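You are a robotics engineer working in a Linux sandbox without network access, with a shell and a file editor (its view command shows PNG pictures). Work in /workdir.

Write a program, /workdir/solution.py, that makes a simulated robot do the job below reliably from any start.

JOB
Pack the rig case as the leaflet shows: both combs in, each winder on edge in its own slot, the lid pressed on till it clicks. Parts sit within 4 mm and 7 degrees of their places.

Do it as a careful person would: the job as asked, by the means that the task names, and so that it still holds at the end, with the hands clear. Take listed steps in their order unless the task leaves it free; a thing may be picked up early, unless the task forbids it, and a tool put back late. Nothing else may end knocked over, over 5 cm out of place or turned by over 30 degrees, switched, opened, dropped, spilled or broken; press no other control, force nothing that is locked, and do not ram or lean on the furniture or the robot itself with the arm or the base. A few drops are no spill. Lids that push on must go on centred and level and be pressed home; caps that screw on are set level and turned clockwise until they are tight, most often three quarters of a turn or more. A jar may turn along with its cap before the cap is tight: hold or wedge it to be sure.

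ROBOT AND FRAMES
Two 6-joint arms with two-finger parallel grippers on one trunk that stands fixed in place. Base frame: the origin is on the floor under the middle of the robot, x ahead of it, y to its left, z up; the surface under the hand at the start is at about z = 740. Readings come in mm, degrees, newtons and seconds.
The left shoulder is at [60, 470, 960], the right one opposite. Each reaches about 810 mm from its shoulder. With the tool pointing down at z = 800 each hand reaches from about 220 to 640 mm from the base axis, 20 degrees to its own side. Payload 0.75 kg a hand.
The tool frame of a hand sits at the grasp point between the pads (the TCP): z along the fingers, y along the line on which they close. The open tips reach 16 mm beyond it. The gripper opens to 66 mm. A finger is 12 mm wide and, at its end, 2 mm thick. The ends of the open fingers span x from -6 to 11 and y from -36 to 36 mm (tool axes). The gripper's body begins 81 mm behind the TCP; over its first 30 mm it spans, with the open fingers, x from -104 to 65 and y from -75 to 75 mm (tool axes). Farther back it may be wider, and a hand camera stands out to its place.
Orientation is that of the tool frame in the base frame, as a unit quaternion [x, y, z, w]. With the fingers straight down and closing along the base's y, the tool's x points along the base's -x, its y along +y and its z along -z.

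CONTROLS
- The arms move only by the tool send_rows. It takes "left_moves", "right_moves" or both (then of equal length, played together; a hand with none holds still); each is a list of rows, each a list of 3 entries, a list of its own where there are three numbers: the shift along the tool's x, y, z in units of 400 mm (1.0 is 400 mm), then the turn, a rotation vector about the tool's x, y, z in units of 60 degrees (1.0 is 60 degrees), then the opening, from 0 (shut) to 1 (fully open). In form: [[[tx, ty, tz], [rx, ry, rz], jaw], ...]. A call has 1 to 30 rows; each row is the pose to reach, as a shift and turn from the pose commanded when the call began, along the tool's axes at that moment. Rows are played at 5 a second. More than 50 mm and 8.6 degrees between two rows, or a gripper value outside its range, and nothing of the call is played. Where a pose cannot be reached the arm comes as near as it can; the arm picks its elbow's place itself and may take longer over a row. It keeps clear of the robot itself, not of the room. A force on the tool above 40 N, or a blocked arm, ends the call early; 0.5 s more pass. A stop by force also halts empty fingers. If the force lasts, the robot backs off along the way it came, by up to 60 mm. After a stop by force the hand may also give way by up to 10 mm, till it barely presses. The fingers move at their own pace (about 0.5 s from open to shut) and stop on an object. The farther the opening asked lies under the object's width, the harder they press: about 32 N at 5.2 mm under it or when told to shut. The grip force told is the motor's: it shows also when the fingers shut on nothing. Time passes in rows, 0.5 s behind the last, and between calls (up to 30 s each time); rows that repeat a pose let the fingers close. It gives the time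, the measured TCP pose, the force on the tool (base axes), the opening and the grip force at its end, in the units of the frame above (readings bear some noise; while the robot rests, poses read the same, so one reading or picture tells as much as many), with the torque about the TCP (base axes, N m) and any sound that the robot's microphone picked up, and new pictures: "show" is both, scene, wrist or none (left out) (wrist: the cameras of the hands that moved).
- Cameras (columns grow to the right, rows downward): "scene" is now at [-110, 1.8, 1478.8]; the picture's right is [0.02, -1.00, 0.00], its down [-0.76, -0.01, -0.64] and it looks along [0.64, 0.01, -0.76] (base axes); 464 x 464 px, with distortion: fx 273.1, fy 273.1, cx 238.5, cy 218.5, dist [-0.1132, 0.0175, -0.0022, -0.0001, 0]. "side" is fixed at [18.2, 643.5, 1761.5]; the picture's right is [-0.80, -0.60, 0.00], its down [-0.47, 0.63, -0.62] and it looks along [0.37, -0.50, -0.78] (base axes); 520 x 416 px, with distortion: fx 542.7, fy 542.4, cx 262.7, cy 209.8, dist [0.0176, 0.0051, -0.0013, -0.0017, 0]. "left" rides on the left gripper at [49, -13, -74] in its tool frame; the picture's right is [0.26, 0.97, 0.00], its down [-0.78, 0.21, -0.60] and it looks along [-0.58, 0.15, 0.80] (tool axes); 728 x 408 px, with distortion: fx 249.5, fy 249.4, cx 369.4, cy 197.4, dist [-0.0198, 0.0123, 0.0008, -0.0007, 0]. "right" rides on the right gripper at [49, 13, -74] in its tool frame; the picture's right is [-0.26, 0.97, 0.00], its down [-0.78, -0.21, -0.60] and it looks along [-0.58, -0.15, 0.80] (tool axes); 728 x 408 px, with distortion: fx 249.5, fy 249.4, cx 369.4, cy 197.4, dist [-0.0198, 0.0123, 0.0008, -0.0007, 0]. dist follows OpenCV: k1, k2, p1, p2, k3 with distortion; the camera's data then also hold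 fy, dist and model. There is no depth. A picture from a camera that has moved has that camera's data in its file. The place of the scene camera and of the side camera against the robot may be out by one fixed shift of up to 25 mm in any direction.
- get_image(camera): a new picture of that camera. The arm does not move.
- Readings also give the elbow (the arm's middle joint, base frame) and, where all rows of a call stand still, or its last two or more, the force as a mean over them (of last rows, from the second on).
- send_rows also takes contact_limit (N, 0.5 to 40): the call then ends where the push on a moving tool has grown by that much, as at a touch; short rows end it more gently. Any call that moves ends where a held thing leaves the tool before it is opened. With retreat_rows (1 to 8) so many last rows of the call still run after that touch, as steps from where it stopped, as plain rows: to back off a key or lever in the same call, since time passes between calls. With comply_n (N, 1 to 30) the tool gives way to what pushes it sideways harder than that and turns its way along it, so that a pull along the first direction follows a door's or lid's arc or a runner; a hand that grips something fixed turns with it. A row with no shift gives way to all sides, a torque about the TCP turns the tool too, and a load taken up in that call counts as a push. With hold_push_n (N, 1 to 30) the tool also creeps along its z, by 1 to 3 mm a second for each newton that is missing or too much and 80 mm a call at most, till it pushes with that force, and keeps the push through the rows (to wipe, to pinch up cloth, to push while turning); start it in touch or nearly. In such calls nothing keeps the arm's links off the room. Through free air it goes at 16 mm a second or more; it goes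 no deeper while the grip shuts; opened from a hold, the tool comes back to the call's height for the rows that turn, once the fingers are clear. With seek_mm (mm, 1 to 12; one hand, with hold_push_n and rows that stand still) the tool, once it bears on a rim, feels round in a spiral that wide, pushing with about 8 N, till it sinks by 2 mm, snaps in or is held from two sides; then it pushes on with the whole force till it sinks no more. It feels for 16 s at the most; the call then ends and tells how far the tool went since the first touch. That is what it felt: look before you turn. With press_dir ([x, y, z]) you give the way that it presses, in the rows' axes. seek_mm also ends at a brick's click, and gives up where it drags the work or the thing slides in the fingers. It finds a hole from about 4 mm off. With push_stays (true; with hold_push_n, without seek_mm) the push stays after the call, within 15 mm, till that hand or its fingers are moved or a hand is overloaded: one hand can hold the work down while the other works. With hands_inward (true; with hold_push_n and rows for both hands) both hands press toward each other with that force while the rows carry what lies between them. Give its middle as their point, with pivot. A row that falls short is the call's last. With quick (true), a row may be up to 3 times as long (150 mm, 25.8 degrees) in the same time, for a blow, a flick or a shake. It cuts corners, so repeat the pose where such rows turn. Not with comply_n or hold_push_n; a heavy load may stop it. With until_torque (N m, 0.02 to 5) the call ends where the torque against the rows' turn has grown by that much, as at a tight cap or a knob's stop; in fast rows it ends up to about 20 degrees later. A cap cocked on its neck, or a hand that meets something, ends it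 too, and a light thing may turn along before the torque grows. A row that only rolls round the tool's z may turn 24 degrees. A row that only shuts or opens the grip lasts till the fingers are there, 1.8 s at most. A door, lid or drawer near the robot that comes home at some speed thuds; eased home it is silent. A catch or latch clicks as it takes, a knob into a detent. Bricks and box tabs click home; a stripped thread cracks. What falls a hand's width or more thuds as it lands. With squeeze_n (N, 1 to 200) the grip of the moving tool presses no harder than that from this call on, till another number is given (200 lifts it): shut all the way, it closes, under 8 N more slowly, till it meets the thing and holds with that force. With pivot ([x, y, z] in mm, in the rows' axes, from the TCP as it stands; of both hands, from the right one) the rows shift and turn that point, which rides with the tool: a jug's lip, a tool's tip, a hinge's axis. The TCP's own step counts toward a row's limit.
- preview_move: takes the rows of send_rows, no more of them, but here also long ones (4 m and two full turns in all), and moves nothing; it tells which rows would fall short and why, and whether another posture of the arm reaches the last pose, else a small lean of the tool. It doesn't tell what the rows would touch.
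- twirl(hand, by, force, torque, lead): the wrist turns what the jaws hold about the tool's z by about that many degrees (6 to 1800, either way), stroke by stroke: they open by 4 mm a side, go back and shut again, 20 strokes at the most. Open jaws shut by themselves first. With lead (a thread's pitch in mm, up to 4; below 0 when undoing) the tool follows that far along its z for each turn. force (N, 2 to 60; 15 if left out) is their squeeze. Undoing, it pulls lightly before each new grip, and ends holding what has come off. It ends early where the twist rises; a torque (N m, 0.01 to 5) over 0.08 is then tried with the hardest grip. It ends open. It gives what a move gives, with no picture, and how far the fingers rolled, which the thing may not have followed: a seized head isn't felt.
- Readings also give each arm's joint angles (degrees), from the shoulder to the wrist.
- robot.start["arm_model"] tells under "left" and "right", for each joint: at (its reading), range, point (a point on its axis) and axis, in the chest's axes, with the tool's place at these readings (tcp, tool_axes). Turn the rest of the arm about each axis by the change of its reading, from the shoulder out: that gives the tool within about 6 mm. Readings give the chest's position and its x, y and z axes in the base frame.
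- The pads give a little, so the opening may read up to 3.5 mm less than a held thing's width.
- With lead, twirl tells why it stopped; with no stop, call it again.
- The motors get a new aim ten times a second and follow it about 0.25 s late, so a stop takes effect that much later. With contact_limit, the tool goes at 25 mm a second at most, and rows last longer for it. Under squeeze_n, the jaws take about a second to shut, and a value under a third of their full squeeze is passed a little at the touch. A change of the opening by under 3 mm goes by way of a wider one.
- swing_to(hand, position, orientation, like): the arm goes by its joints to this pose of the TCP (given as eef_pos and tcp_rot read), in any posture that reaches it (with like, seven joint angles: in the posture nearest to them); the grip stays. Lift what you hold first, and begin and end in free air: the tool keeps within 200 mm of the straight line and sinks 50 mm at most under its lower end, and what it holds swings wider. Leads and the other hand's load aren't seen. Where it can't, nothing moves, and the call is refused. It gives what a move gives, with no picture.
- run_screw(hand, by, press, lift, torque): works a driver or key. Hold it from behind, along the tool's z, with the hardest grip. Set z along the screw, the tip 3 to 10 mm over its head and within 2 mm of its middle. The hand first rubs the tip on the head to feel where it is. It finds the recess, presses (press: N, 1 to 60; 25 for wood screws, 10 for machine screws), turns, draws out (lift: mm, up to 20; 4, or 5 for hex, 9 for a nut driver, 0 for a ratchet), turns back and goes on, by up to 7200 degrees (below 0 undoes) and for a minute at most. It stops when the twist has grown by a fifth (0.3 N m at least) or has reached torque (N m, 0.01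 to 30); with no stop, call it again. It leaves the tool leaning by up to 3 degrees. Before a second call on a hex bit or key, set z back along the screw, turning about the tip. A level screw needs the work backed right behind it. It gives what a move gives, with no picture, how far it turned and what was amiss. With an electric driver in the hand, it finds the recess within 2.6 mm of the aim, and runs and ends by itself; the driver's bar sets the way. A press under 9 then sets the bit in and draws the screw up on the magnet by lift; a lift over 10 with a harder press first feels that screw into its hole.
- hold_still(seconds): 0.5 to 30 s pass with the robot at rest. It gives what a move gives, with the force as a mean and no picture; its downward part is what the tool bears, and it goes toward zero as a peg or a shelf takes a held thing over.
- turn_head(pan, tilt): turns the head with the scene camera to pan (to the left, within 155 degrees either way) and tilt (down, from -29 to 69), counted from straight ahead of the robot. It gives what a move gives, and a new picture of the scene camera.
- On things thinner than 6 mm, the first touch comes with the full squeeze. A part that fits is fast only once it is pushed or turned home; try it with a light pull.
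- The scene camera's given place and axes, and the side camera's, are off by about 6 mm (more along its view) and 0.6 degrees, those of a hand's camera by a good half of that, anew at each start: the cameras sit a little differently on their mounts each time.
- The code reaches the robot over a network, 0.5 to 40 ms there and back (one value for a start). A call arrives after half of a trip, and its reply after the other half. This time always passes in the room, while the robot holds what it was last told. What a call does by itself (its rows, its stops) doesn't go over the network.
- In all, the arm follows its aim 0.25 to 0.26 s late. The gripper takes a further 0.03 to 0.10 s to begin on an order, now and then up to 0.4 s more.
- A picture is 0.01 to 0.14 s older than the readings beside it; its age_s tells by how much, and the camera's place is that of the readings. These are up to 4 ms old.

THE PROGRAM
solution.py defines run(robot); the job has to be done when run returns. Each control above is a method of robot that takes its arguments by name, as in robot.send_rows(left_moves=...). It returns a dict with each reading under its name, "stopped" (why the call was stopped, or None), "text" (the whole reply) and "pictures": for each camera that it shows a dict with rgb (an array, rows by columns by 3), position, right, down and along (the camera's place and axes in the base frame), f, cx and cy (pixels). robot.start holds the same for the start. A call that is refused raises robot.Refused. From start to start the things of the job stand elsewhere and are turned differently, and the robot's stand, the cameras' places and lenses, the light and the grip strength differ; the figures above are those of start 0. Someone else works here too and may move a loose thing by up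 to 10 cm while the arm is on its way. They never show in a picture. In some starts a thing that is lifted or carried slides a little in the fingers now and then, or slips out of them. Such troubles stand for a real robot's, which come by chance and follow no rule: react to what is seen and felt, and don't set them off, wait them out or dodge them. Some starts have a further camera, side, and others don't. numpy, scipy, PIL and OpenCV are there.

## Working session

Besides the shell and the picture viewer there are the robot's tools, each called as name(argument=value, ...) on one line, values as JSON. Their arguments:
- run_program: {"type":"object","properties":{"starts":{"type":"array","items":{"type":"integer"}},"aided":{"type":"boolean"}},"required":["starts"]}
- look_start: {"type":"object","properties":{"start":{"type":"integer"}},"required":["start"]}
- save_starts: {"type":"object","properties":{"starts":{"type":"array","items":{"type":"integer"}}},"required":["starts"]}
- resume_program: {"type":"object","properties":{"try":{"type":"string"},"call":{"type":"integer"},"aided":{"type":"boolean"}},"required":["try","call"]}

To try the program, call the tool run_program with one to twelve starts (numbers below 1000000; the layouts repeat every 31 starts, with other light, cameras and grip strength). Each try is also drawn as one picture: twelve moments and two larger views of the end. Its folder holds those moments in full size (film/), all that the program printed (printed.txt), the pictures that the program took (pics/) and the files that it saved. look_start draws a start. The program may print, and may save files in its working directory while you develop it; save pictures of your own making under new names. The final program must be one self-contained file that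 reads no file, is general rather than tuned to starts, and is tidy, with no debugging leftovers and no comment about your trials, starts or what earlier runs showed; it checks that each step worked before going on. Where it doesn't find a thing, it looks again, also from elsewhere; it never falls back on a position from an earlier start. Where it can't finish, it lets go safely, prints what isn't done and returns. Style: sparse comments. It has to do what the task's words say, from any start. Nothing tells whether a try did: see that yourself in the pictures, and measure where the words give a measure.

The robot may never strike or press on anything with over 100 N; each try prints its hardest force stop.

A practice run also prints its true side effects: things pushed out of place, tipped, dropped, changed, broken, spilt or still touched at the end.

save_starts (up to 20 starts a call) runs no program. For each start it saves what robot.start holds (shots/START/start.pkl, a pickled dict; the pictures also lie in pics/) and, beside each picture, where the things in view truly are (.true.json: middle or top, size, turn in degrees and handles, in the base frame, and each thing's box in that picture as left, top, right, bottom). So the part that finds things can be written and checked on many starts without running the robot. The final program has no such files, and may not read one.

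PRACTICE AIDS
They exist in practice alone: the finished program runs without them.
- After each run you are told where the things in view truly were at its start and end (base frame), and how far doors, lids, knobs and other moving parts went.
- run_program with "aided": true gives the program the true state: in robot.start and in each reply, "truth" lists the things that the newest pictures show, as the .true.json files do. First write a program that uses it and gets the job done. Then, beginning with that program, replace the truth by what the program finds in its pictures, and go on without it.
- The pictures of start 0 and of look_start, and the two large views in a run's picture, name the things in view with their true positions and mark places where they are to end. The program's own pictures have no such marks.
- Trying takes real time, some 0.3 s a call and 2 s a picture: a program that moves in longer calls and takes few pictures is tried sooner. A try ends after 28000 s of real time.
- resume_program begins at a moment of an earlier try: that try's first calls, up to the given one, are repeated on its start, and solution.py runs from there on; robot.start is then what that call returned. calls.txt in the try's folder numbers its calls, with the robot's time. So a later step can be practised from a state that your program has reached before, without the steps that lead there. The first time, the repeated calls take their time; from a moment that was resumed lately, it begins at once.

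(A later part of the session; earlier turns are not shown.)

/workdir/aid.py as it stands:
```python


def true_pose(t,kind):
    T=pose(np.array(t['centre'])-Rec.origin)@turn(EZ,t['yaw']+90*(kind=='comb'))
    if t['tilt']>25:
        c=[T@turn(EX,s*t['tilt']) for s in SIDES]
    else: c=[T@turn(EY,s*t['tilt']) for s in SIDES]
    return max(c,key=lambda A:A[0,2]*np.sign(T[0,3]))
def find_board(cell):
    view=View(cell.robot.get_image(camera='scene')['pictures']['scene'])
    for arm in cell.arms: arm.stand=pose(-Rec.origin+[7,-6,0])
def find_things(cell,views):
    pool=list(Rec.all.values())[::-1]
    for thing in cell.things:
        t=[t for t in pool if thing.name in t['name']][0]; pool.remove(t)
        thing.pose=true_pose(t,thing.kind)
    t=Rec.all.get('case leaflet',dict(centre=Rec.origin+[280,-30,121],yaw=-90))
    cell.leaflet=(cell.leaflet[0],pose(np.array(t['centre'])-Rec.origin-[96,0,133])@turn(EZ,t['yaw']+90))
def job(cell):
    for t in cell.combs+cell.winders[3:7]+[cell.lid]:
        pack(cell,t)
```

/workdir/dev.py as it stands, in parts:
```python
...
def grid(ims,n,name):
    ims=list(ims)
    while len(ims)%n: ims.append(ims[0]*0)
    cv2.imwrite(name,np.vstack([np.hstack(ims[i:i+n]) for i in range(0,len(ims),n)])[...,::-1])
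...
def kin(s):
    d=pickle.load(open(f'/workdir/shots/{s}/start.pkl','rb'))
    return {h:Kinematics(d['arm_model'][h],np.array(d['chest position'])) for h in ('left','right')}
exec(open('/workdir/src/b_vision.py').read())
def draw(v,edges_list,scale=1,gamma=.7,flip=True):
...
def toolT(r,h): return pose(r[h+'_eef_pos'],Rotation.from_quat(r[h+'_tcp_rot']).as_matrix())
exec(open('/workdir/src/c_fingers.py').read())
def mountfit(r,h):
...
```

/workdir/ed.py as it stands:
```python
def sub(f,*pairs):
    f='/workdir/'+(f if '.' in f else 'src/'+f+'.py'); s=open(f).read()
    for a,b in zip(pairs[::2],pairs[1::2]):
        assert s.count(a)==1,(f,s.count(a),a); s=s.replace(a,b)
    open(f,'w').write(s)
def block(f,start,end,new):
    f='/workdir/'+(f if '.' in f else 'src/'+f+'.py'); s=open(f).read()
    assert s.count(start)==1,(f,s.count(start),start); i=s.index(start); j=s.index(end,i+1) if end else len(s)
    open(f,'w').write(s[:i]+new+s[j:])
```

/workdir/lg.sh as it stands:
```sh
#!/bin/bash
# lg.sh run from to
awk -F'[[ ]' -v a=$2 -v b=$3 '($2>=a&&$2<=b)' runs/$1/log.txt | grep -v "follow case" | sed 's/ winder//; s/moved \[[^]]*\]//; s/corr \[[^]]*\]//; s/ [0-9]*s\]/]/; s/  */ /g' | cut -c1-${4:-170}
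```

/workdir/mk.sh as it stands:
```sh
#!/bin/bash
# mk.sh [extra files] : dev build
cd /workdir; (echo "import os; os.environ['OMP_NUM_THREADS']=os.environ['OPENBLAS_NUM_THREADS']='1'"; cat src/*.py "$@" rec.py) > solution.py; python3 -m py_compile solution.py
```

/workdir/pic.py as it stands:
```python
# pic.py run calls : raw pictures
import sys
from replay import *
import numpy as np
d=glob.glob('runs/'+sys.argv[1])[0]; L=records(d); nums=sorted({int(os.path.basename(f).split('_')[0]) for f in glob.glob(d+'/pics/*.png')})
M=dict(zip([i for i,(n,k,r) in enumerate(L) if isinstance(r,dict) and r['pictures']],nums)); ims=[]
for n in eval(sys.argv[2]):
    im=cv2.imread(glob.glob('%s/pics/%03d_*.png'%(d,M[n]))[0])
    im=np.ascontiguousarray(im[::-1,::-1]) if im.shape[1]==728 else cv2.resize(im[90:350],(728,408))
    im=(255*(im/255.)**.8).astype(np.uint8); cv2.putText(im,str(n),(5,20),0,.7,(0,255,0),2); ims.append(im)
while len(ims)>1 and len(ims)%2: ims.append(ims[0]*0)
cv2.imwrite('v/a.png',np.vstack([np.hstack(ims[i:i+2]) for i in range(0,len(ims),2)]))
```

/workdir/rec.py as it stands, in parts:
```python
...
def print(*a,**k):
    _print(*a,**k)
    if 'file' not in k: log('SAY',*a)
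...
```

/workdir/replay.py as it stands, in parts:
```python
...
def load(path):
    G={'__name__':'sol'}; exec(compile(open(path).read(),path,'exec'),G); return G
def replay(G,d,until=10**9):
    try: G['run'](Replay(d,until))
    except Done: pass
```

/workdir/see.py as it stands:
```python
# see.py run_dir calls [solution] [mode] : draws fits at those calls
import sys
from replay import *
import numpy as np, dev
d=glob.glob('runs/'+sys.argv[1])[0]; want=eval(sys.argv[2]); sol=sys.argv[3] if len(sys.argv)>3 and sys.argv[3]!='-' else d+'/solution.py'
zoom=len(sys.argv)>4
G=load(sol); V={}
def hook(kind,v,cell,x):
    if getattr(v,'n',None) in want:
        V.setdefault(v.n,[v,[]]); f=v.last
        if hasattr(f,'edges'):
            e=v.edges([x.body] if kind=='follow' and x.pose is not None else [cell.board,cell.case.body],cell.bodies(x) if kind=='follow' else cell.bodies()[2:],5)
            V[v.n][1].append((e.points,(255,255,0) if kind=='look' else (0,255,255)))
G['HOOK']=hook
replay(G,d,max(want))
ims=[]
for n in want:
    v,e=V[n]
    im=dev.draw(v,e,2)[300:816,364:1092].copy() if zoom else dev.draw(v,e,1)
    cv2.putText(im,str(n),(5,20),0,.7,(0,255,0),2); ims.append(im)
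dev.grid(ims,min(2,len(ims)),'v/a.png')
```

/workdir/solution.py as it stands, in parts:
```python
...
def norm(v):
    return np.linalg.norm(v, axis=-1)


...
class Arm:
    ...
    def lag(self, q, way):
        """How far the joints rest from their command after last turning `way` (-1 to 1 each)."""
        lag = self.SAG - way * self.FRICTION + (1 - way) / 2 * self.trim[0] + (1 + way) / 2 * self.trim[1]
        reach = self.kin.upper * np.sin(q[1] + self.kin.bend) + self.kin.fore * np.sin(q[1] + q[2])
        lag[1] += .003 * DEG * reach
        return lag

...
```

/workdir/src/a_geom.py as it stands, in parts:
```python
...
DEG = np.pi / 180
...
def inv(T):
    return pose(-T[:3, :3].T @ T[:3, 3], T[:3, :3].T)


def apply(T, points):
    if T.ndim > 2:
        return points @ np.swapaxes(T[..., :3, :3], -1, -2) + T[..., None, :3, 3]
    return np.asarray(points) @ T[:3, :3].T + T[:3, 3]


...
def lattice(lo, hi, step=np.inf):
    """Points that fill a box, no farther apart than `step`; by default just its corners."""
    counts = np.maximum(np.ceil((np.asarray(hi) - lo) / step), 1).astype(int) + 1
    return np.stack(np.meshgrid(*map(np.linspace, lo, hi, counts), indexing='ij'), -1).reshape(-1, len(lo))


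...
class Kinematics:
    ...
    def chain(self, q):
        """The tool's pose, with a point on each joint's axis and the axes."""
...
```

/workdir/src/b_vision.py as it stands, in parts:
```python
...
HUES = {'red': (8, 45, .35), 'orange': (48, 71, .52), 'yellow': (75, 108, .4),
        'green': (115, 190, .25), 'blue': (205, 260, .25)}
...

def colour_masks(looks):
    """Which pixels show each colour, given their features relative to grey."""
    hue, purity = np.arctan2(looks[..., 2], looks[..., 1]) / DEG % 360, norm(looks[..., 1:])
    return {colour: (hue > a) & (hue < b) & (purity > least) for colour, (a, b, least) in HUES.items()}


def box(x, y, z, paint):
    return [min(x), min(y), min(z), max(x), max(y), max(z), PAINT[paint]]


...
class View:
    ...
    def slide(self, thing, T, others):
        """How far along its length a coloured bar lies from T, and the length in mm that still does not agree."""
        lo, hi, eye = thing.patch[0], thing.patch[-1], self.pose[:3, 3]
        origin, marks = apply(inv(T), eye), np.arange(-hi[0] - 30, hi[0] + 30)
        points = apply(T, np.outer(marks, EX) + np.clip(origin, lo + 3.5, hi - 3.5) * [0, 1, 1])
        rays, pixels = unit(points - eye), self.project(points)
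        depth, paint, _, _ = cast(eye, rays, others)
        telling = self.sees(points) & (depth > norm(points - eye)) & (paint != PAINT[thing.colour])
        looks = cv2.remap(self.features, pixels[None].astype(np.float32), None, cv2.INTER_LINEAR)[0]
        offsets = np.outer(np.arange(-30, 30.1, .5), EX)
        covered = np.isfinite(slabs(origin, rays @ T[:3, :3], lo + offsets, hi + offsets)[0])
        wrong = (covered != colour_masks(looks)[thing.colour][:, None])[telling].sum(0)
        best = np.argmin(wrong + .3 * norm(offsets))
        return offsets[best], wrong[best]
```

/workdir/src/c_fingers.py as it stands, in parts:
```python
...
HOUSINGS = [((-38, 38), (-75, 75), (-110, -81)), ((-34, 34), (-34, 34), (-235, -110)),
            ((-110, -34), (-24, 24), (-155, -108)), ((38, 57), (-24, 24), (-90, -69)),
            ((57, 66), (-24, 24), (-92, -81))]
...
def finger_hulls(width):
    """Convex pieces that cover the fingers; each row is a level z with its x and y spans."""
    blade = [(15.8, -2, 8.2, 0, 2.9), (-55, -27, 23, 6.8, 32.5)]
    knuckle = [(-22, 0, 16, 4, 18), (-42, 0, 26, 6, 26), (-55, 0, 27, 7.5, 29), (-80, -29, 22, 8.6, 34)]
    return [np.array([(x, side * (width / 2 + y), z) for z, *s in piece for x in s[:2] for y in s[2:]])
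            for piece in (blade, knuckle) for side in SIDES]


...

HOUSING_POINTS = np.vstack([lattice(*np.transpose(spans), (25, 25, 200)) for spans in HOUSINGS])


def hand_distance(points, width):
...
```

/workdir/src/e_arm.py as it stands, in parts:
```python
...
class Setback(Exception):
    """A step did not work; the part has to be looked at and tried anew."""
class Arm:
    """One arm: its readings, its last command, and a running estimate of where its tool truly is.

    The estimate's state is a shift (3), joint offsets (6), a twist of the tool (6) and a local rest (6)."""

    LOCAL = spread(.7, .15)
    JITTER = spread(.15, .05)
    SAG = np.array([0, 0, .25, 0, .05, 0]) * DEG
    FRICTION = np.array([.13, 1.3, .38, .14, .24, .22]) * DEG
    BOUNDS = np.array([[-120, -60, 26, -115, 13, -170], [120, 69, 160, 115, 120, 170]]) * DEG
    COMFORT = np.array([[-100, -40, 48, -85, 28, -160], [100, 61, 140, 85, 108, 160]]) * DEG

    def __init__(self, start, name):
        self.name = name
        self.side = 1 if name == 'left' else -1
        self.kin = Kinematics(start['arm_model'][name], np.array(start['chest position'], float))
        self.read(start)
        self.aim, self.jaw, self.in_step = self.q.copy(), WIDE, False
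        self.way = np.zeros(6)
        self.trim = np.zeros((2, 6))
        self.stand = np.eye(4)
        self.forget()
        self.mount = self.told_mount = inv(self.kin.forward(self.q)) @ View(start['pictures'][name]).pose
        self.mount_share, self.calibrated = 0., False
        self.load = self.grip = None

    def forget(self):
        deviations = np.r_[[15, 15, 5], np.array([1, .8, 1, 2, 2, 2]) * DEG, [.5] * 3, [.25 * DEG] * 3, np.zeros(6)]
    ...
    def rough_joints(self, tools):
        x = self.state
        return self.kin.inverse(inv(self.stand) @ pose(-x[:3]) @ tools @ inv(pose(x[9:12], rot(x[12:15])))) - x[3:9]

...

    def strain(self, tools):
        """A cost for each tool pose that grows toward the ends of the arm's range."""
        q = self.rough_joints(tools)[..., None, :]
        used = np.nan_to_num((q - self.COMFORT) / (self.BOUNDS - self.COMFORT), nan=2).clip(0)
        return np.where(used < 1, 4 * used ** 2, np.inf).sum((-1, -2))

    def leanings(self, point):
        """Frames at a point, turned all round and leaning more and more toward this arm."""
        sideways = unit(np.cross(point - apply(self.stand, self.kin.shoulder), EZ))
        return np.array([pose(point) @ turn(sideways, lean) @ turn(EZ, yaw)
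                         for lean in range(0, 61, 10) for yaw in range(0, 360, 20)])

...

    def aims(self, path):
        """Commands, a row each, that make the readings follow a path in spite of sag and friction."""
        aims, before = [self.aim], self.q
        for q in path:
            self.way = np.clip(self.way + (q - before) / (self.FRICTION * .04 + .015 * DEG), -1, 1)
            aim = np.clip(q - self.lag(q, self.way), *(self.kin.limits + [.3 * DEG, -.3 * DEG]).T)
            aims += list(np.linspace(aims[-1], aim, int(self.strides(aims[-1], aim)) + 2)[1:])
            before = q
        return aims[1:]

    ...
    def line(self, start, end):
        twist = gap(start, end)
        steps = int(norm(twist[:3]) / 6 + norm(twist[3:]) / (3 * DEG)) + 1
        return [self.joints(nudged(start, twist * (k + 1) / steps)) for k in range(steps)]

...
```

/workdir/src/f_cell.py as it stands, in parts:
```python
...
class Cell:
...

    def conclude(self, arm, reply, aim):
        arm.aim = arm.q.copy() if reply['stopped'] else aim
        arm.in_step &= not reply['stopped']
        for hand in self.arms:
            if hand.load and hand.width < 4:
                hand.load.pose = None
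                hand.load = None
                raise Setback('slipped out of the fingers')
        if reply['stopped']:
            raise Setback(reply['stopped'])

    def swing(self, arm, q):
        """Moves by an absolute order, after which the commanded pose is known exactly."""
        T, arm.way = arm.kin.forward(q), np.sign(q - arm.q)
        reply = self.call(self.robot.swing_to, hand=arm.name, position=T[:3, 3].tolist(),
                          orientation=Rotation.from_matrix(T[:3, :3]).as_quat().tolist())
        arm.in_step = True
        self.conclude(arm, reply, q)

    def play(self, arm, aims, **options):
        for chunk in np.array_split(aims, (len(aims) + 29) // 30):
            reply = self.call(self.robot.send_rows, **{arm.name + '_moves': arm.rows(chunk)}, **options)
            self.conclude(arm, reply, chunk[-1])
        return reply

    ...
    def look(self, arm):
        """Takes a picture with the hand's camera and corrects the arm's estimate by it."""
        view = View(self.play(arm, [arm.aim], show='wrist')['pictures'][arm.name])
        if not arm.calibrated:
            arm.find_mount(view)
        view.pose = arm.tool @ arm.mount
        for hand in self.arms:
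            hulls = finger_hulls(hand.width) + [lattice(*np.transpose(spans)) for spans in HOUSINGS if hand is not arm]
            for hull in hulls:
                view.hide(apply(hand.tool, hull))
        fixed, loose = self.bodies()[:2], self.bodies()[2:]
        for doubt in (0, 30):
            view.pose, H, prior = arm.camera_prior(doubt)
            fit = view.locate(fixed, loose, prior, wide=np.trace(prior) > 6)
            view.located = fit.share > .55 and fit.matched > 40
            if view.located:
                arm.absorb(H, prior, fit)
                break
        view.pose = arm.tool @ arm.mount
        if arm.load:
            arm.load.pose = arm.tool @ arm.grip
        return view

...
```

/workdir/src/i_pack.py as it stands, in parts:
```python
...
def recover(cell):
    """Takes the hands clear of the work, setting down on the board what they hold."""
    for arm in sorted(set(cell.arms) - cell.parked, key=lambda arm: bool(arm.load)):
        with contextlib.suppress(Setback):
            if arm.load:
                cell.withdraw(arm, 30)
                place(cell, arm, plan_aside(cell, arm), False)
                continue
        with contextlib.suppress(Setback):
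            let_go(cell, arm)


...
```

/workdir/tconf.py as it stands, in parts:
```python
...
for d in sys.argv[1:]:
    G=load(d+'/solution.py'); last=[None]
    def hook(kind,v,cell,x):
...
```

```bash
cd /workdir && export OMP_NUM_THREADS=1; python3 - <<'E'
import dev,pickle,collections,re,numpy as np,cv2
O=pickle.load(open('runs/013_start18/prev.pkl','rb')); K=dev.kin(18)
print(O[0][3].keys())
C=collections.Counter(re.sub(r'[-\d.]+','#',o[3]['text'])[:260] for o in O)
for k,v in C.most_common(6): print(v,k)
E
```

```text
dict_keys(['stopped', 'text', 'every row is in reach', 'truth', 'pictures'])
490 every row is in reach
33 right hand would fall short: row # (row #: the arm would meet the robot's body; short by # mm and # degrees; no clear posture reaches the last pose from here; it does with the tool turned by [#, #, #] degrees about the base axes)
28 left hand would fall short: row # (row #: the arm would meet the robot's body; short by # mm and # degrees; no clear posture reaches the last pose from here; it does with the tool turned by [#, #, #] degrees about the base axes)
19 left hand would fall short: row #, # (row #: joint # at its end (# is at the shoulder); short by # mm and # degrees; another posture of the arm reaches the last pose)
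14 right hand would fall short: row # (row #: joint # at its end (# is at the shoulder); short by # mm and # degrees; another posture of the arm reaches the last pose)
14 left hand would fall short: row #, #, # (row #: joint # at its end (# is at the shoulder); short by # mm and # degrees; another posture of the arm reaches the last pose)
```

```bash
cd /workdir && export OMP_NUM_THREADS=1; cat > tprev.py <<'E'
import dev,pickle,collections,re,numpy as np,cv2
O=pickle.load(open('runs/013_start18/prev.pkl','rb')); K=dev.kin(18)
rows=[]
for h,T,q,r in O:
    t=r['text']; k=0 if 'every row' in t else 1 if "robot's body" in t else 2
    _,P,_=K[h].chain(q); w=P[3]; s=1 if h=='left' else -1
    H=dev.apply(T,dev.HOUSING_POINTS)
    rows.append((k,w[0],w[1]*s,w[2],H[:,0].min(),H[H[:,0].argmin(),2],P[2][0],P[2][2],T[0,0],*(q/dev.DEG)))
R=np.array(rows)
def sc(i,j):
    im=np.full((420,480,3),255,np.uint8); A=R[R[:,0]<2]; lo,hi=A[:,[i,j]].min(0)-10,A[:,[i,j]].max(0)+10
    f=lambda p:(int((p[0]-lo[0])/(hi[0]-lo[0])*480),int(420-(p[1]-lo[1])/(hi[1]-lo[1])*420))
    for v in range(-300,1400,50):
        cv2.line(im,f((v,lo[1])),f((v,hi[1])),(220,)*3); cv2.putText(im,str(v),(f((v,0))[0],415),0,.35,(0,0,0)); cv2.line(im,f((lo[0],v)),f((hi[0],v)),(220,)*3); cv2.putText(im,str(v),(0,f((0,v))[1]),0,.35,(0,0,0))
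    for a in A: cv2.circle(im,f(a[[i,j]]),2,(220,0,0) if a[0] else (0,140,0),-1)
    return im
dev.grid([sc(1,2),sc(1,3),sc(4,5)],3,'v/a.png')
print([ (o[3]['text'][:120],np.round(o[2]/dev.DEG)) for o,r in zip(O,R) if r[0]==2][:6])
print(collections.Counter(re.findall(r'\(row \d+: ([^;(]*)',o[3]['text'])[0] for o,r in zip(O,R) if r[0]))
E
python3 tprev.py
```

```text
[('left hand would fall short: row 10 (row 10: the arm is stretched; short by 89.0 mm and 264.0 degrees; another posture of', array([-65.,  60.,  55.,  23.,  14., 139.])), ('right hand would fall short: row 8, 9, 10, 11 (row 8: joint 6 at its end (1 is at the shoulder); short by 11.0 mm and 69', array([  11.,   15.,  158.,  -89.,   37., -165.])), ('right hand would fall short: row 10, 11 (row 10: joint 6 at its end (1 is at the shoulder); short by 11.0 mm and 67.0 de', array([-52.,   5., 144.,  37.,  48., 137.])), ('left hand would fall short: row 11 (row 11: joint 6 at its end (1 is at the shoulder); short by 16.0 mm and 46.0 degrees', array([-61.,  46.,  87.,  43.,  19., 100.])), ('right hand would fall short: row 10, 11 (row 10: joint 6 at its end (1 is at the shoulder); short by 21.0 mm and 101.0 d', array([ 58.,  31., 129., -88.,  47., -72.])), ('left hand would fall short: row 10, 11 (row 10: joint 6 at its end (1 is at the shoulder); short by 12.0 mm and 53.0 deg', array([-46.,  37.,  93.,  15.,  64., 151.]))]
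Counter({'joint 6 at its end ': 123, "the arm would meet the robot's body": 76, 'the arm is stretched': 6, 'joint 2 at its end ': 3, "the arm can't take that pose from this posture": 2})
```

View /workdir/v/a.png

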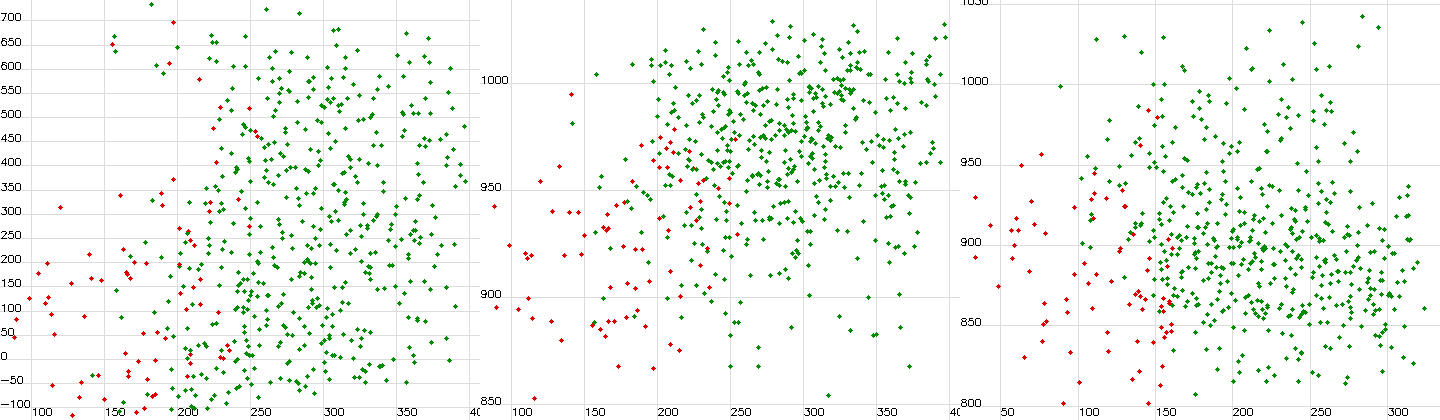

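```bash
cd /workdir && export OMP_NUM_THREADS=1; cat > /tmp/ex.py <<'E'
import sys
sys.path.insert(0,'/workdir')
from replay import *
import numpy as np
np.set_printoptions(precision=1,suppress=True,linewidth=170)
d='runs/'+sys.argv[1]; G=load(d+'/solution.py'); D=np.pi/180
play=G['Cell'].play; rows=[]
def p(cell,arm,aims,**k):
    r=play(cell,arm,aims,**k); rows.append((G['Rec'].n,arm.force[2],*((abs(arm.q-arm.aim-arm.lag(arm.q,np.zeros(6)))-arm.FRICTION).clip(0)/D))); return r
G['Cell'].play=p
replay(G,d); R=np.array(rows); e=np.linalg.norm(R[:,2:],axis=1)
print(np.percentile(e,[50,90,99])); print(R[np.argsort(-e)[:7]])
E
python3 /tmp/ex.py 012_start16 > /tmp/a.txt & python3 /tmp/ex.py 012_start25; wait; cat /tmp/a.txt; grep -n "SAY" runs/012_start{16,25,20}/log.txt
```

```text
long orange winder: not seen in the hand
The case is packed and its lid has clicked.
[0.3 0.7 1.5]
[[550.   20.3   0.    2.1   0.5   0.    0.5   0. ]
 [549.   17.8   0.    1.7   0.5   0.    0.5   0. ]
 [474.    3.1   0.    0.    0.9   0.6   1.1   0.8]
 [548.   16.4   0.    1.4   0.5   0.    0.5   0. ]
 [475.    3.    0.    0.    0.9   0.4   1.    0.7]
 [448.    1.3   0.1   0.6   1.3   0.    0.3   0. ]
 [501.   -4.7   0.    0.    0.2   1.    0.1   1. ]]
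long orange winder: not seen in the hand
short orange winder: does not go in
The case is packed and its lid has clicked.
[0.2 0.6 1. ]
[[640.   20.2   0.    1.3   0.    0.    0.6   0. ]
 [573.    1.9   0.    0.4   1.    0.1   0.4   0. ]
 [354.    4.4   0.    0.4   1.    0.    0.4   0. ]
 [600.   -5.4   0.1   0.    0.4   0.6   0.4   0.8]
 [352.    5.4   0.    0.5   1.    0.    0.    0.1]
 [136.    4.3   0.    0.    0.9   0.3   0.5   0.3]
 [529.   -6.2   0.    0.    0.9   0.    0.5   0. ]]
runs/012_start16/log.txt:168:[165 270s] SAY long orange winder: not seen in the hand
runs/012_start16/log.txt:531:[453 709s] SAY short orange winder: does not go in
runs/012_start16/log.txt:745:[643 980s] SAY The case is packed and its lid has clicked.
runs/012_start25/log.txt:138:[140 216s] SAY long orange winder: not seen in the hand
runs/012_start25/log.txt:586:[556 798s] SAY The case is packed and its lid has clicked.
runs/012_start20/log.txt:509:[479 714s] SAY lid: not where it was
runs/012_start20/log.txt:554:[525 788s] SAY The case is packed and its lid has clicked.
```

```bash
cd /workdir && export OMP_NUM_THREADS=1; ./lg.sh 012_start16 152 170;  ./lg.sh 012_start25 128 142; ./lg.sh 012_start16 395 453 130| grep -v "look\|follow comb T"; python3 see.py 012_start16 "(160,165)"; cp v/a.png v/b.png; python3 pic.py 012_start25 "(136,140)"; python3 -c "
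import cv2,numpy as np; cv2.imwrite('v/a.png',np.vstack([cv2.imread('v/b.png'),cv2.imread('v/a.png')]))"
```

```text
[152] look right n 467 share 0.9 w 65.9
[152] follow long green True 124 0.95 est-true [0.6 -0.7 1.1] yaw 0.5 tilt 2.0/0
[152] released off [0.7 1.3 0.9 -1.2 0.5 0.6]
[152] PLAN long orange at [100. 341.5 15.8] left aside cost 6.95 face 0 pad [0. 0. 8.] pitch 32.0 skew [0. 0. 0.] goal [-130. 120. 15.] lean 0.0
[156] look left n 679 share 0.93 w 65.9
[156] follow long orange True 115 0.93 est-true [0. 1. 1.] yaw -0.4 tilt 0.6/0
[160] look left n 453 share 0.88 w 25.3
[160] follow long orange True 145 0.85 est-true [-0.1 0.9 0.9] yaw -0.3 tilt 0.6/0
[162] grasp off [0.7 -0.6 2.9 -0.6 -1. -0.3]
[165] look left n 460 share 0.88 w 9.0
[165] follow long orange False 91 0.65 est-true [-0.5 1.3 -1.3] yaw 0.9 tilt 0.8/1
[165] follow long orange False 97 0.71 est-true [-0.5 1.3 -1.3] yaw 0.9 tilt 0.8/1
[165] SAY long orange: not seen in the hand
[169] look left n 323 share 0.83 w 9.0
[170] aligned off [-1.2 1.9 11.9 0.4 0. 0.1]
[128] look left n 626 share 0.89 w 65.9
[128] follow long green True 97 0.87 est-true [0.8 -0.7 1.7] yaw -0.5 tilt 5.1/0
[128] released off [1.8 -1.2 1.8 -1.3 1.2 -0.2]
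[130] look left n 435 share 0.92 w 65.9
[130] follow comb False 0 0.0 est-true [0.4 0.1 0.6] yaw 0.1 tilt 0.1/0
[130] confirm long green 143 0.93
[130] PLAN long orange at [59.1 312.3 14.9] left home cost 4.43 face 0 pad [-12. 0. 8.] pitch 40.0 skew [0. 0. 0.] goal [26. 45.3 21.9] lean 4.08
[132] look left n 533 share 0.93 w 65.9
[132] follow long orange True 117 0.97 est-true [0.2 0.9 0.7] yaw 0.0 tilt 0.7/0
[136] look left n 280 share 0.92 w 24.5
[136] follow long orange True 156 0.99 est-true [0.2 1. 0.4] yaw 0.1 tilt 1.0/0
[137] grasp off [0.1 0.2 -0.1 -0.5 0.2 -0. ]
[140] look left n 382 share 0.93 w 8.8
[140] follow long orange False 125 0.98 est-true [-0.4 0.2 0.7] yaw 0.2 tilt 1.0/0
[140] follow long orange False 127 0.98 est-true [-0.4 0.2 0.7] yaw 0.2 tilt 1.0/0
[140] SAY long orange: not seen in the hand
[395] p 1.3 f 3.7 w 0 off [-1. -0.4 20.9 -0.1 -0.6 -0. ]
[396] p 0.4 f 3.2 w 0 off [-1. -0.2 16.7 -0. -0.6 -0. ]
[397] p 0.0 f 2.7 w 0 off [-0.7 -0.2 14.3 -0. -0.6 -0. ]
[398] p 1.4 f 3.2 w 0 off [0.1 0.1 14.2 -0. -0.9 -0.1]
[399] p 3.0 f 3.5 w 0 off [0.3 0.4 12.5 0. -1. 0. ]
[401] follow comb False 0 0.0 est-true [0.3 0.6 0.6] yaw 0.2 tilt 0.1/0
[401] follow short red True 90 0.86 est-true [0.8 0.8 0.4] yaw 0.2 tilt 0.9/1
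[401] p 0.0 f 0.9 w 1 off [-0.1 -0.3 3.4 0.2 -0.8 0.3]
[402] p 3.9 f 2.4 w 1 off [-0. -0.2 3.4 0.2 -0.8 0.3]
[403] p 6.7 f 3.4 w 1 off [0.9 0.6 2.9 0.3 -1.2 0.4]
[406] follow short red True 78 0.92 est-true [0.8 0.8 0.8] yaw 0.1 tilt 1.5/0
[406] released off [0.6 0.3 0.8 -0. -1.4 0.2]
[406] PLAN short orange at [-94.9 223.1 14.9] right home cost 2.68 face 0 pad [12. 0. 8.] pitch 32.0 skew [-10. 0. -0.] goal [-1.1
[409] follow short orange True 123 0.95 est-true [-0.1 0.3 0.2] yaw -0.2 tilt 0.3/0
[413] follow short orange True 177 0.96 est-true [-0. 0.2 -0.1] yaw -0.1 tilt 0.3/0
[414] grasp off [0.4 0.3 0.7 0.3 -0.4 0.3]
[417] follow short orange True 93 0.86 est-true [20.3 -0. -0.6] yaw 0.3 tilt 9.4/9
[420] follow comb False 0 0.0 est-true [0.3 0.6 0.6] yaw 0.2 tilt 0.1/0
[420] follow short orange True 80 0.75 est-true [0.3 10.8 -0.8] yaw 0.2 tilt 0.9/0
[421] aligned off [0.2 -0.1 28.4 0.2 -0.1 0.2]
[422] follow comb False 0 0.0 est-true [0.3 0.6 0.6] yaw 0.2 tilt 0.1/0
[422] follow short orange True 85 0.82 est-true [0.8 11. -0.3] yaw 0.2 tilt 0.8/0
[422] p 0.0 f 2.5 w 0 off [0.4 0.2 28.8 0.7 -0. 0.1]
[423] p 0.5 f 3.0 w 0 off [0.7 0.4 25.8 0.7 0.1 0.1]
[424] p 0.0 f 2.4 w 0 off [0.8 -0.1 21.8 0.6 0.1 0.2]
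[425] p 0.0 f 2.8 w 0 off [-0.9 -0.6 17.6 0.6 -0.2 0.4]
[426] p 0.4 f 2.6 w 0 off [0.1 -1.3 16.6 0.4 -0.3 0.1]
[427] p 1.6 f 4.5 w 0 off [0.5 0. 16.3 0.4 -0.3 0.1]
[428] p 2.8 f 4.1 w 0 off [0.9 0.7 16.2 0.4 -0.4 0. ]
[429] p 3.8 f 6.0 w 0 off [1.2 0.9 16.2 0.4 -0.4 -0. ]
[431] follow comb False 0 0.0 est-true [0.3 0.6 0.6] yaw 0.2 tilt 0.1/0
[431] follow short orange True 65 0.88 est-true [0.3 10.7 0.2] yaw -0.9 tilt 1.6/1
[431] p 4.4 f 6.3 w 1 off [4. 1.8 16.3 1.3 -0.9 -0. ]
[433] follow comb False 0 0.0 est-true [0.3 0.6 0.6] yaw 0.2 tilt 0.1/0
[433] follow short orange True 62 0.86 est-true [0.2 11.2 0.1] yaw -0.6 tilt 1.5/3
[433] p 3.6 f 6.9 w 2 off [3.7 1.5 15.2 1. -1. 0.3]
[435] follow comb False 0 0.0 est-true [0.3 0.6 0.6] yaw 0.2 tilt 0.1/0
[435] follow short orange True 62 0.85 est-true [0.7 11.5 -0.3] yaw -0.6 tilt 1.3/3
[435] p 3.7 f 8.0 w 3 off [4.1 1.5 14.8 0.8 -0.9 0.3]
[437] follow comb False 0 0.0 est-true [0.3 0.6 0.6] yaw 0.2 tilt 0.1/0
[437] follow short orange True 74 0.72 est-true [0.4 10.8 -0.5] yaw -1.0 tilt 0.6/4
[438] aligned off [1. -0.7 30.5 0. -0.1 0. ]
[439] follow comb False 0 0.0 est-true [0.3 0.6 0.6] yaw 0.2 tilt 0.1/0
[439] follow short orange True 62 0.84 est-true [0.5 11.1 -1.1] yaw -0.9 tilt 0.3/3
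[439] p 0.0 f 4.4 w 0 off [0.8 -1. 30. -0.2 -0.1 0. ]
[440] p 0.0 f 3.9 w 0 off [0.3 0.1 25.7 -0.2 -0.1 -0.2]
[441] p 0.7 f 3.0 w 0 off [-0.9 -0.1 22.9 -0.2 -0. -0.2]
[442] p 0.0 f 3.2 w 0 off [-2.1 -0.1 17.8 -0.2 0.3 -0.1]
[443] p 0.0 f 2.8 w 0 off [0.1 0.9 16. -0.2 0.2 -0.1]
[444] p 1.8 f 4.4 w 0 off [0.2 1.1 14.3 -0.2 0.4 -0.1]
[445] p 3.0 f 5.5 w 0 off [0.6 1.1 14.2 -0.1 0.3 -0.1]
[446] p 4.2 f 7.4 w 0 off [1.3 1. 14.4 0. 0.2 -0.1]
[448] follow comb False 0 0.0 est-true [0.3 0.6 0.6] yaw 0.2 tilt 0.1/0
[448] follow short orange True 63 0.83 est-true [0.5 11.5 -1.1] yaw -0.2 tilt 0.2/4
[448] p 4.3 f 5.5 w 1 off [3.4 1.4 14.1 0.2 -0. -0.1]
[450] follow comb False 0 0.0 est-true [0.3 0.6 0.6] yaw 0.2 tilt 0.1/0
[450] follow short orange True 75 0.69 est-true [0.4 11.8 -1. ] yaw -1.0 tilt 0.2/4
[450] p 4.7 f 6.5 w 2 off [3.3 0.7 14.1 0.1 -0.1 0. ]
[452] follow comb False 0 0.0 est-true [0.3 0.6 0.6] yaw 0.2 tilt 0.1/0
[452] follow short orange True 62 0.89 est-true [-0.2 11.3 -1. ] yaw -0.6 tilt 0.6/4
[452] p 5.0 f 8.0 w 3 off [3.5 0.8 14.1 0.5 -0.2 0.6]
[453] SAY short orange: does not go in
long orange winder: not seen in the hand
```

View /workdir/v/a.png

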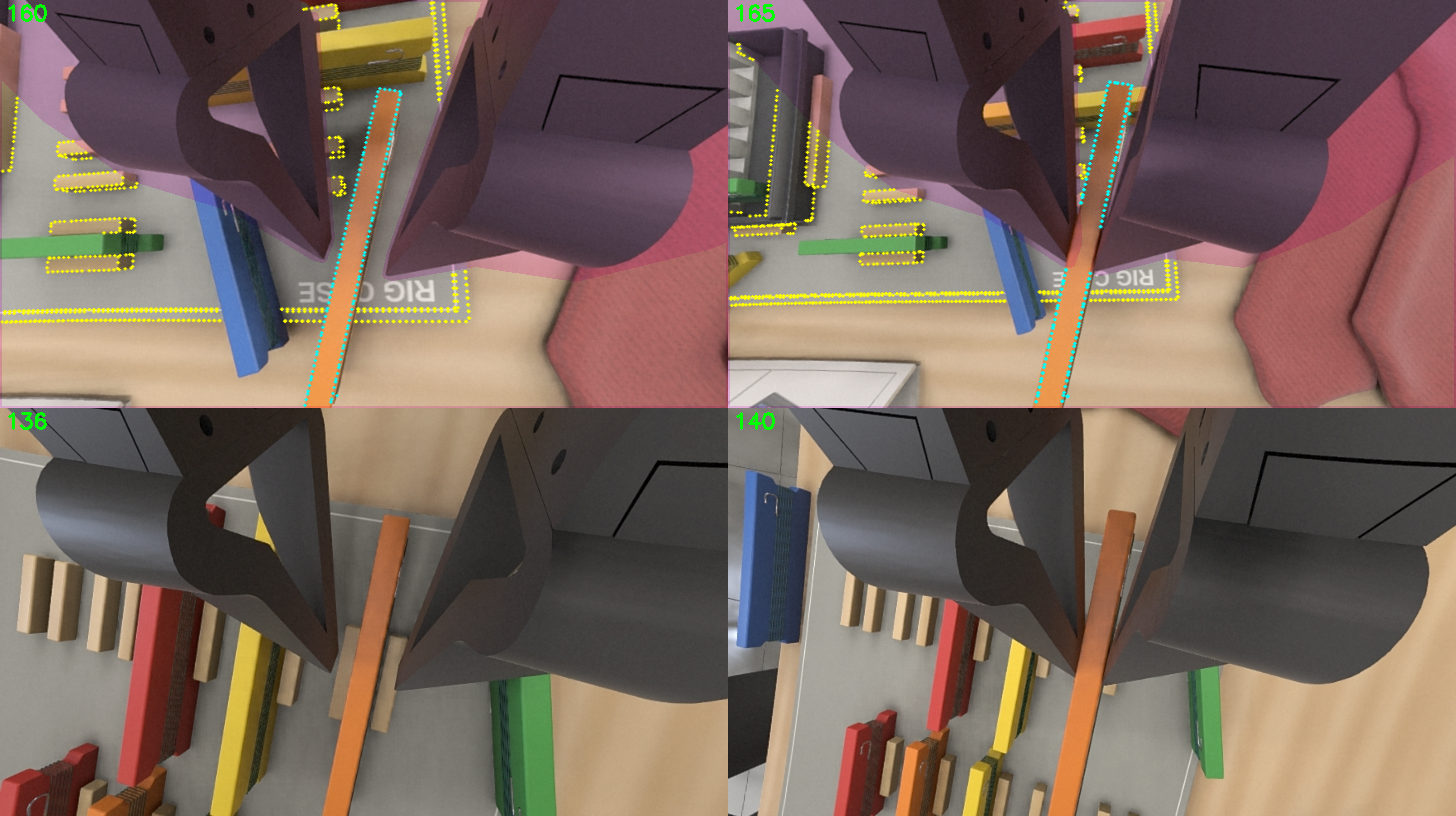

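```bash
cd /workdir && export OMP_NUM_THREADS=1 && cat > /tmp/e.py <<'E'
from ed import *
block('b_vision',"def colour_masks(","def box(",'''def colour_masks(looks, slack=0):
    """Which pixels show each colour, given their features relative to grey; with slack, also under glare."""
    hue, purity = np.arctan2(looks[..., 2], looks[..., 1]) / DEG % 360, norm(looks[..., 1:])
    return {colour: (hue > a - 10 * slack) & (hue < b + 10 * slack) & (purity > least * (1 - .55 * slack))
            for colour, (a, b, least) in HUES.items()}


''')
sub('b_vision',"""        wrong = (covered != colour_masks(looks)[thing.colour][:, None])[telling].sum(0)
""","""        surely, maybe = (colour_masks(looks, slack)[thing.colour][:, None] for slack in (0, 1))
        wrong = np.where(covered, ~maybe, surely)[telling].sum(0)
""")
sub('e_arm',"""        self.load = self.grip = None
""","""        self.load = self.grip = None
        self.mishaps = []
""","""    LOCAL = spread""","""    BODY_FRONT = 155.
    LOCAL = spread""")
block('e_arm',"    def strain(","    def leanings(",'''    def strain(self, tools):
        """A cost for each tool pose: near the ends of the arm's range, the robot's body, or an earlier mishap."""
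        q = self.rough_joints(tools)
        used = np.nan_to_num((q[..., None, :] - self.COMFORT) / (self.BOUNDS - self.COMFORT), nan=2).clip(0)
        room = apply(inv(self.stand) @ tools, HAND_CORNERS)[..., 0].min(-1) - self.BODY_FRONT
        cost = np.where(used < 1, 4 * used ** 2, np.inf).sum((-1, -2))
        cost += np.where(room > 0, 10 * (1 - room / 28).clip(0) ** 2, np.inf)
        return cost + sum(3 * np.exp(-(norm(np.nan_to_num(q) - mishap) / (20 * DEG)) ** 2) for mishap in self.mishaps)

''')
sub('c_fingers',"""(25, 25, 200)) for spans in HOUSINGS])
""","""(25, 25, 200)) for spans in HOUSINGS])
HAND_CORNERS = np.vstack([lattice(*np.transpose(spans)) for spans in HOUSINGS])
""")
sub('e_arm',"""    def aims(self""",'''    def astray(self, aim):
        """Whether the joints rest farther from a command than sag, friction and the push on the tool explain."""
        excess = (abs(self.q - aim - self.lag(self.q, np.zeros(6))) - self.FRICTION).clip(0)
        return norm(excess) > (3 + .1 * abs(self.force[2])) * DEG

    def aims(self''')
block('f_cell',"    def conclude(","    def swing(",'''    def conclude(self, arm, reply, aim):
        trouble = reply['stopped'] or arm.astray(aim) and 'the arm fell short'
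        arm.aim = arm.q.copy() if trouble else aim
        arm.in_step &= not trouble
        for hand in self.arms:
            if hand.load and hand.width < 4:
                hand.load.pose = None
                hand.load, trouble = None, 'slipped out of the fingers'
        if trouble:
            raise Setback(trouble)

''')
sub('f_cell',"(len(aims) + 29) // 30","(len(aims) + 20) // 21",
"""            hulls = finger_hulls(hand.width) + [lattice(*np.transpose(spans)) for spans in HOUSINGS if hand is not arm]
            for hull in hulls:
""","""            for hull in finger_hulls(hand.width) + list(HAND_CORNERS.reshape(-1, 8, 3)) * (hand is not arm):
""")
sub('i_pack',"""key=lambda arm: bool(arm.load)):
""","""key=lambda arm: bool(arm.load)):
        arm.mishaps.append(arm.q)
""")
E
PYTHONPATH=. python3 /tmp/e.py; ./mk.sh; python3 - <<'E'
import dev,pickle,numpy as np
O=pickle.load(open('runs/013_start18/prev.pkl','rb'))
R=np.array([("robot's body" in r['text'],dev.apply(T,dev.HAND_CORNERS)[:,0].min()) for h,T,q,r in O if 'every row' in r['text'] or "robot's body" in r['text']])
print(np.sort(R[R[:,0]>0,1])[-8:], np.sort(R[R[:,0]==0,1])[:8])
E
(python3 plantest.py "range(0,16)" > /tmp/a.txt & python3 plantest.py "range(16,31)" > /tmp/b.txt; wait); cat /tmp/a.txt /tmp/b.txt | awk '/==|FAIL/{print} /PLAN/{for(i=1;i<=NF;i++) if($i=="cost" && $(i+1)>16) print}' | sed 's/\[0 0s\] PLAN//; s/ winder//; s/goal.*//' | awk '/==/{h=$0; next} {if(h) print h; h=""; print}'
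```

```text
[156.93 157.74 158.55 158.98 159.16 160.06 160.09 161.16] [ 88.63 102.12 102.74 105.93 108.04 108.24 108.63 111.14]
== 2 [ 507. -155.  752.]
FAIL short blue [163. 351.  -1.] [-0.43837115 -0.89879405  0.        ] no grasp in reach
== 3 [507.  45. 752.]
FAIL short green [160.  61.  -7.] [-0.12186934 -0.99254615  0.        ] no grasp in reach
== 15 [ 507. -105.  752.]
 long orange at [145. 212. 3.] left aside cost 20.86 face 0 pad [-24. 0. 8.] pitch 40.0 skew [20. 1.4 7.9] 
 short yellow at [172. 331. -1.] left pass cost 25.24 face 1 pad [0. 0. 3.8] pitch 40.0 skew [-0. -0. -24.] 
 short blue at [155. 253. -7.] left pass cost 55.65 face 3 pad [24. -0. 3.6] pitch 32.0 skew [0. -0. 16.] 
 comb at [-208. 39. -4.] right home cost 16.78 face 0 pad [13. 0. 5.5] pitch 16.0 skew [5. 0. -0.] 
 long orange at [144. 177. 3.] left home cost 17.67 face 0 pad [-36. 0. 8.] pitch 32.0 skew [20. 1.4 7.9] 
 short red at [-125. 55. 75.] right home cost 53.02 face 0 pad [-24. 0. 8.] pitch -24.0 skew [-15. 0. -0.] 
== 30 [557.  -5. 752.]
 short yellow at [123. 41. 15.] right home cost 28.83 face 0 pad [0. 0. 8.] pitch 24.0 skew [-29.8 -4.2 15.6] 
 short green at [93. 190. 15.] left aside cost 22.12 face 0 pad [-24. 0. 8.] pitch 40.0 skew [25. 1.7 7.9] 
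 long yellow at [-200. 88. -7.] left pass cost 42.51 face 3 pad [36. -0. 3.4] pitch 24.0 skew [5. 0. -0.] 
 short green at [148. 97. 3.] left aside cost 24.3 face 0 pad [24. 0. 8.] pitch 40.0 skew [-25. -1.7 7.9] 
 short blue at [162. 303. -7.] left pass cost 40.31 face 3 pad [24. -0. 3.6] pitch 32.0 skew [-4.9 -1. 24. ] 
 short blue at [122. 109. 15.] left home cost 38.55 face 0 pad [-24. 0. 8.] pitch 40.0 skew [29.6 6.3 23.4] 
 short green at [123. 183. 15.] left aside cost 20.4 face 0 pad [-24. 0. 8.] pitch 40.0 skew [20. 1.4 7.9] 
 short blue at [157. -27. -7.] right pass cost 68.37 face 3 pad [-24. 0. 3.6] pitch 32.0 skew [-5. 0.7 -16. ] 
 short red at [-203. 71. -7.] left pass cost 42.49 face 1 pad [-24. 0. 2.9] pitch 16.0 skew [-5. -0. -0.] 
 short blue at [132. 95. 15.] left home cost 43.15 face 0 pad [24. 0. 12.] pitch 40.0 skew [-29.6 -6.3 23.4] 
 long orange at [159. 243. -7.] left pass cost 50.36 face 3 pad [36. -0. 3.6] pitch 32.0 skew [0. 0. 8.] 
 short orange at [-210. 205. -7.] left pass cost 21.64 face 3 pad [24. 0. 1.8] pitch -0.0 skew [5. -0. -0.] 
 short yellow at [102. 67. 15.] left aside cost 32.3 face 0 pad [-24. 0. 8.] pitch 32.0 skew [30. 2.1 7.8] 
 short yellow at [148. 222. 3.] left aside cost 26.04 face 0 pad [12. 0. 8.] pitch 24.0 skew [-25. -1.7 7.9] 
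 short green at [124. 90. 15.] left aside cost 31.83 face 0 pad [12. 0. 8.] pitch 40.0 skew [-29.8 -4.2 15.6] 
```

```bash
cd /workdir && export OMP_NUM_THREADS=1 && PYTHONPATH=. python3 -c "
from ed import *
sub('e_arm','BODY_FRONT = 155.','BODY_FRONT = 162.','room / 28','room / 20')"; ./mk.sh; cat > pt.sh <<'E'
#!/bin/bash
cd /workdir; export OMP_NUM_THREADS=1
(python3 -u plantest.py "${2:-range(0,16)}" 2>&1 | cat > /tmp/a.txt & python3 -u plantest.py "${3:-range(16,31)}" 2>&1 | cat > /tmp/b.txt; wait); cat /tmp/a.txt /tmp/b.txt | awk -v m=${1:-16} '/==|FAIL|DRAG|Error/{print} /PLAN/{for(i=1;i<=NF;i++) if($i=="cost" && $(i+1)>m) print}' | sed 's/\[0 0s\] PLAN//; s/ winder//; s/goal.*//' | awk '/==/{h=$0; next} {if(h) print h; h=""; print}'
E
chmod +x pt.sh; time ./pt.sh
```

```text
== 2 [ 507. -155.  752.]
 long orange at [145. 212. 3.] left aside cost 20.86 face 0 pad [-24. 0. 8.] pitch 40.0 skew [20. 1.4 7.9] 
FAIL short blue [163. 351.  -1.] [-0.43837115 -0.89879405  0.        ] no grasp in reach
== 3 [507.  45. 752.]
FAIL short green [160.  61.  -7.] [-0.12186934 -0.99254615  0.        ] no grasp in reach
== 6 [ 507. -105.  752.]
 short yellow at [172. 331. -1.] left pass cost 25.24 face 1 pad [0. 0. 3.8] pitch 40.0 skew [-0. -0. -24.] 
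 short blue at [155. 253. -7.] left pass cost 55.65 face 3 pad [24. -0. 3.6] pitch 32.0 skew [0. -0. 16.] 
== 10 [557.  -5. 752.]
 comb at [-208. 39. -4.] right home cost 16.78 face 0 pad [13. 0. 5.5] pitch 16.0 skew [5. 0. -0.] 
 long orange at [144. 177. 3.] left home cost 17.67 face 0 pad [-36. 0. 8.] pitch 32.0 skew [20. 1.4 7.9] 
== 11 [457. -55. 752.]
 short red at [-125. 55. 75.] right home cost 53.01 face 0 pad [-24. 0. 8.] pitch -24.0 skew [-15. 0. -0.] 
== 16 [ 557. -155.  752.]
 short yellow at [123. 41. 15.] right home cost 28.83 face 0 pad [0. 0. 8.] pitch 24.0 skew [-29.8 -4.2 15.6] 
 short green at [93. 190. 15.] left aside cost 22.12 face 0 pad [-24. 0. 8.] pitch 40.0 skew [25. 1.7 7.9] 
== 23 [507.  -5. 752.]
 long yellow at [-200. 88. -7.] left pass cost 42.51 face 3 pad [36. -0. 3.4] pitch 24.0 skew [5. 0. -0.] 
== 24 [507. -55. 752.]
 short green at [148. 97. 3.] left aside cost 24.3 face 0 pad [24. 0. 8.] pitch 40.0 skew [-25. -1.7 7.9] 
 short blue at [162. 303. -7.] left pass cost 40.31 face 3 pad [24. -0. 3.6] pitch 32.0 skew [-4.9 -1. 24. ] 
== 25 [557.  -5. 752.]
 short blue at [122. 109. 15.] left home cost 38.55 face 0 pad [-24. 0. 8.] pitch 40.0 skew [29.6 6.3 23.4] 
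== 26 [ 507. -155.  752.]
 short green at [123. 183. 15.] left aside cost 20.4 face 0 pad [-24. 0. 8.] pitch 40.0 skew [20. 1.4 7.9] 
 short blue at [157. -27. -7.] right pass cost 68.37 face 3 pad [-24. 0. 3.6] pitch 32.0 skew [-5. 0.7 -16. ] 
== 27 [557.  -5. 752.]
 short red at [-203. 71. -7.] left pass cost 42.49 face 1 pad [-24. 0. 2.9] pitch 16.0 skew [-5. -0. -0.] 
 short blue at [132. 95. 15.] left home cost 43.15 face 0 pad [24. 0. 12.] pitch 40.0 skew [-29.6 -6.3 23.4] 
== 28 [507.  -5. 752.]
 long orange at [159. 243. -7.] left pass cost 50.36 face 3 pad [36. -0. 3.6] pitch 32.0 skew [0. 0. 8.] 
 short orange at [-210. 205. -7.] left pass cost 21.64 face 3 pad [24. 0. 1.8] pitch -0.0 skew [5. -0. -0.] 
== 29 [557.  -5. 752.]
 short yellow at [102. 67. 15.] left aside cost 32.3 face 0 pad [-24. 0. 8.] pitch 32.0 skew [30. 2.1 7.8] 
== 30 [557.  -5. 752.]
 short yellow at [148. 222. 3.] left aside cost 26.04 face 0 pad [12. 0. 8.] pitch 24.0 skew [-25. -1.7 7.9] 
 short green at [124. 90. 15.] left aside cost 31.83 face 0 pad [12. 0. 8.] pitch 40.0 skew [-29.8 -4.2 15.6] 
real	3m57.897s
user	7m11.879s
sys	0m13.242s
```

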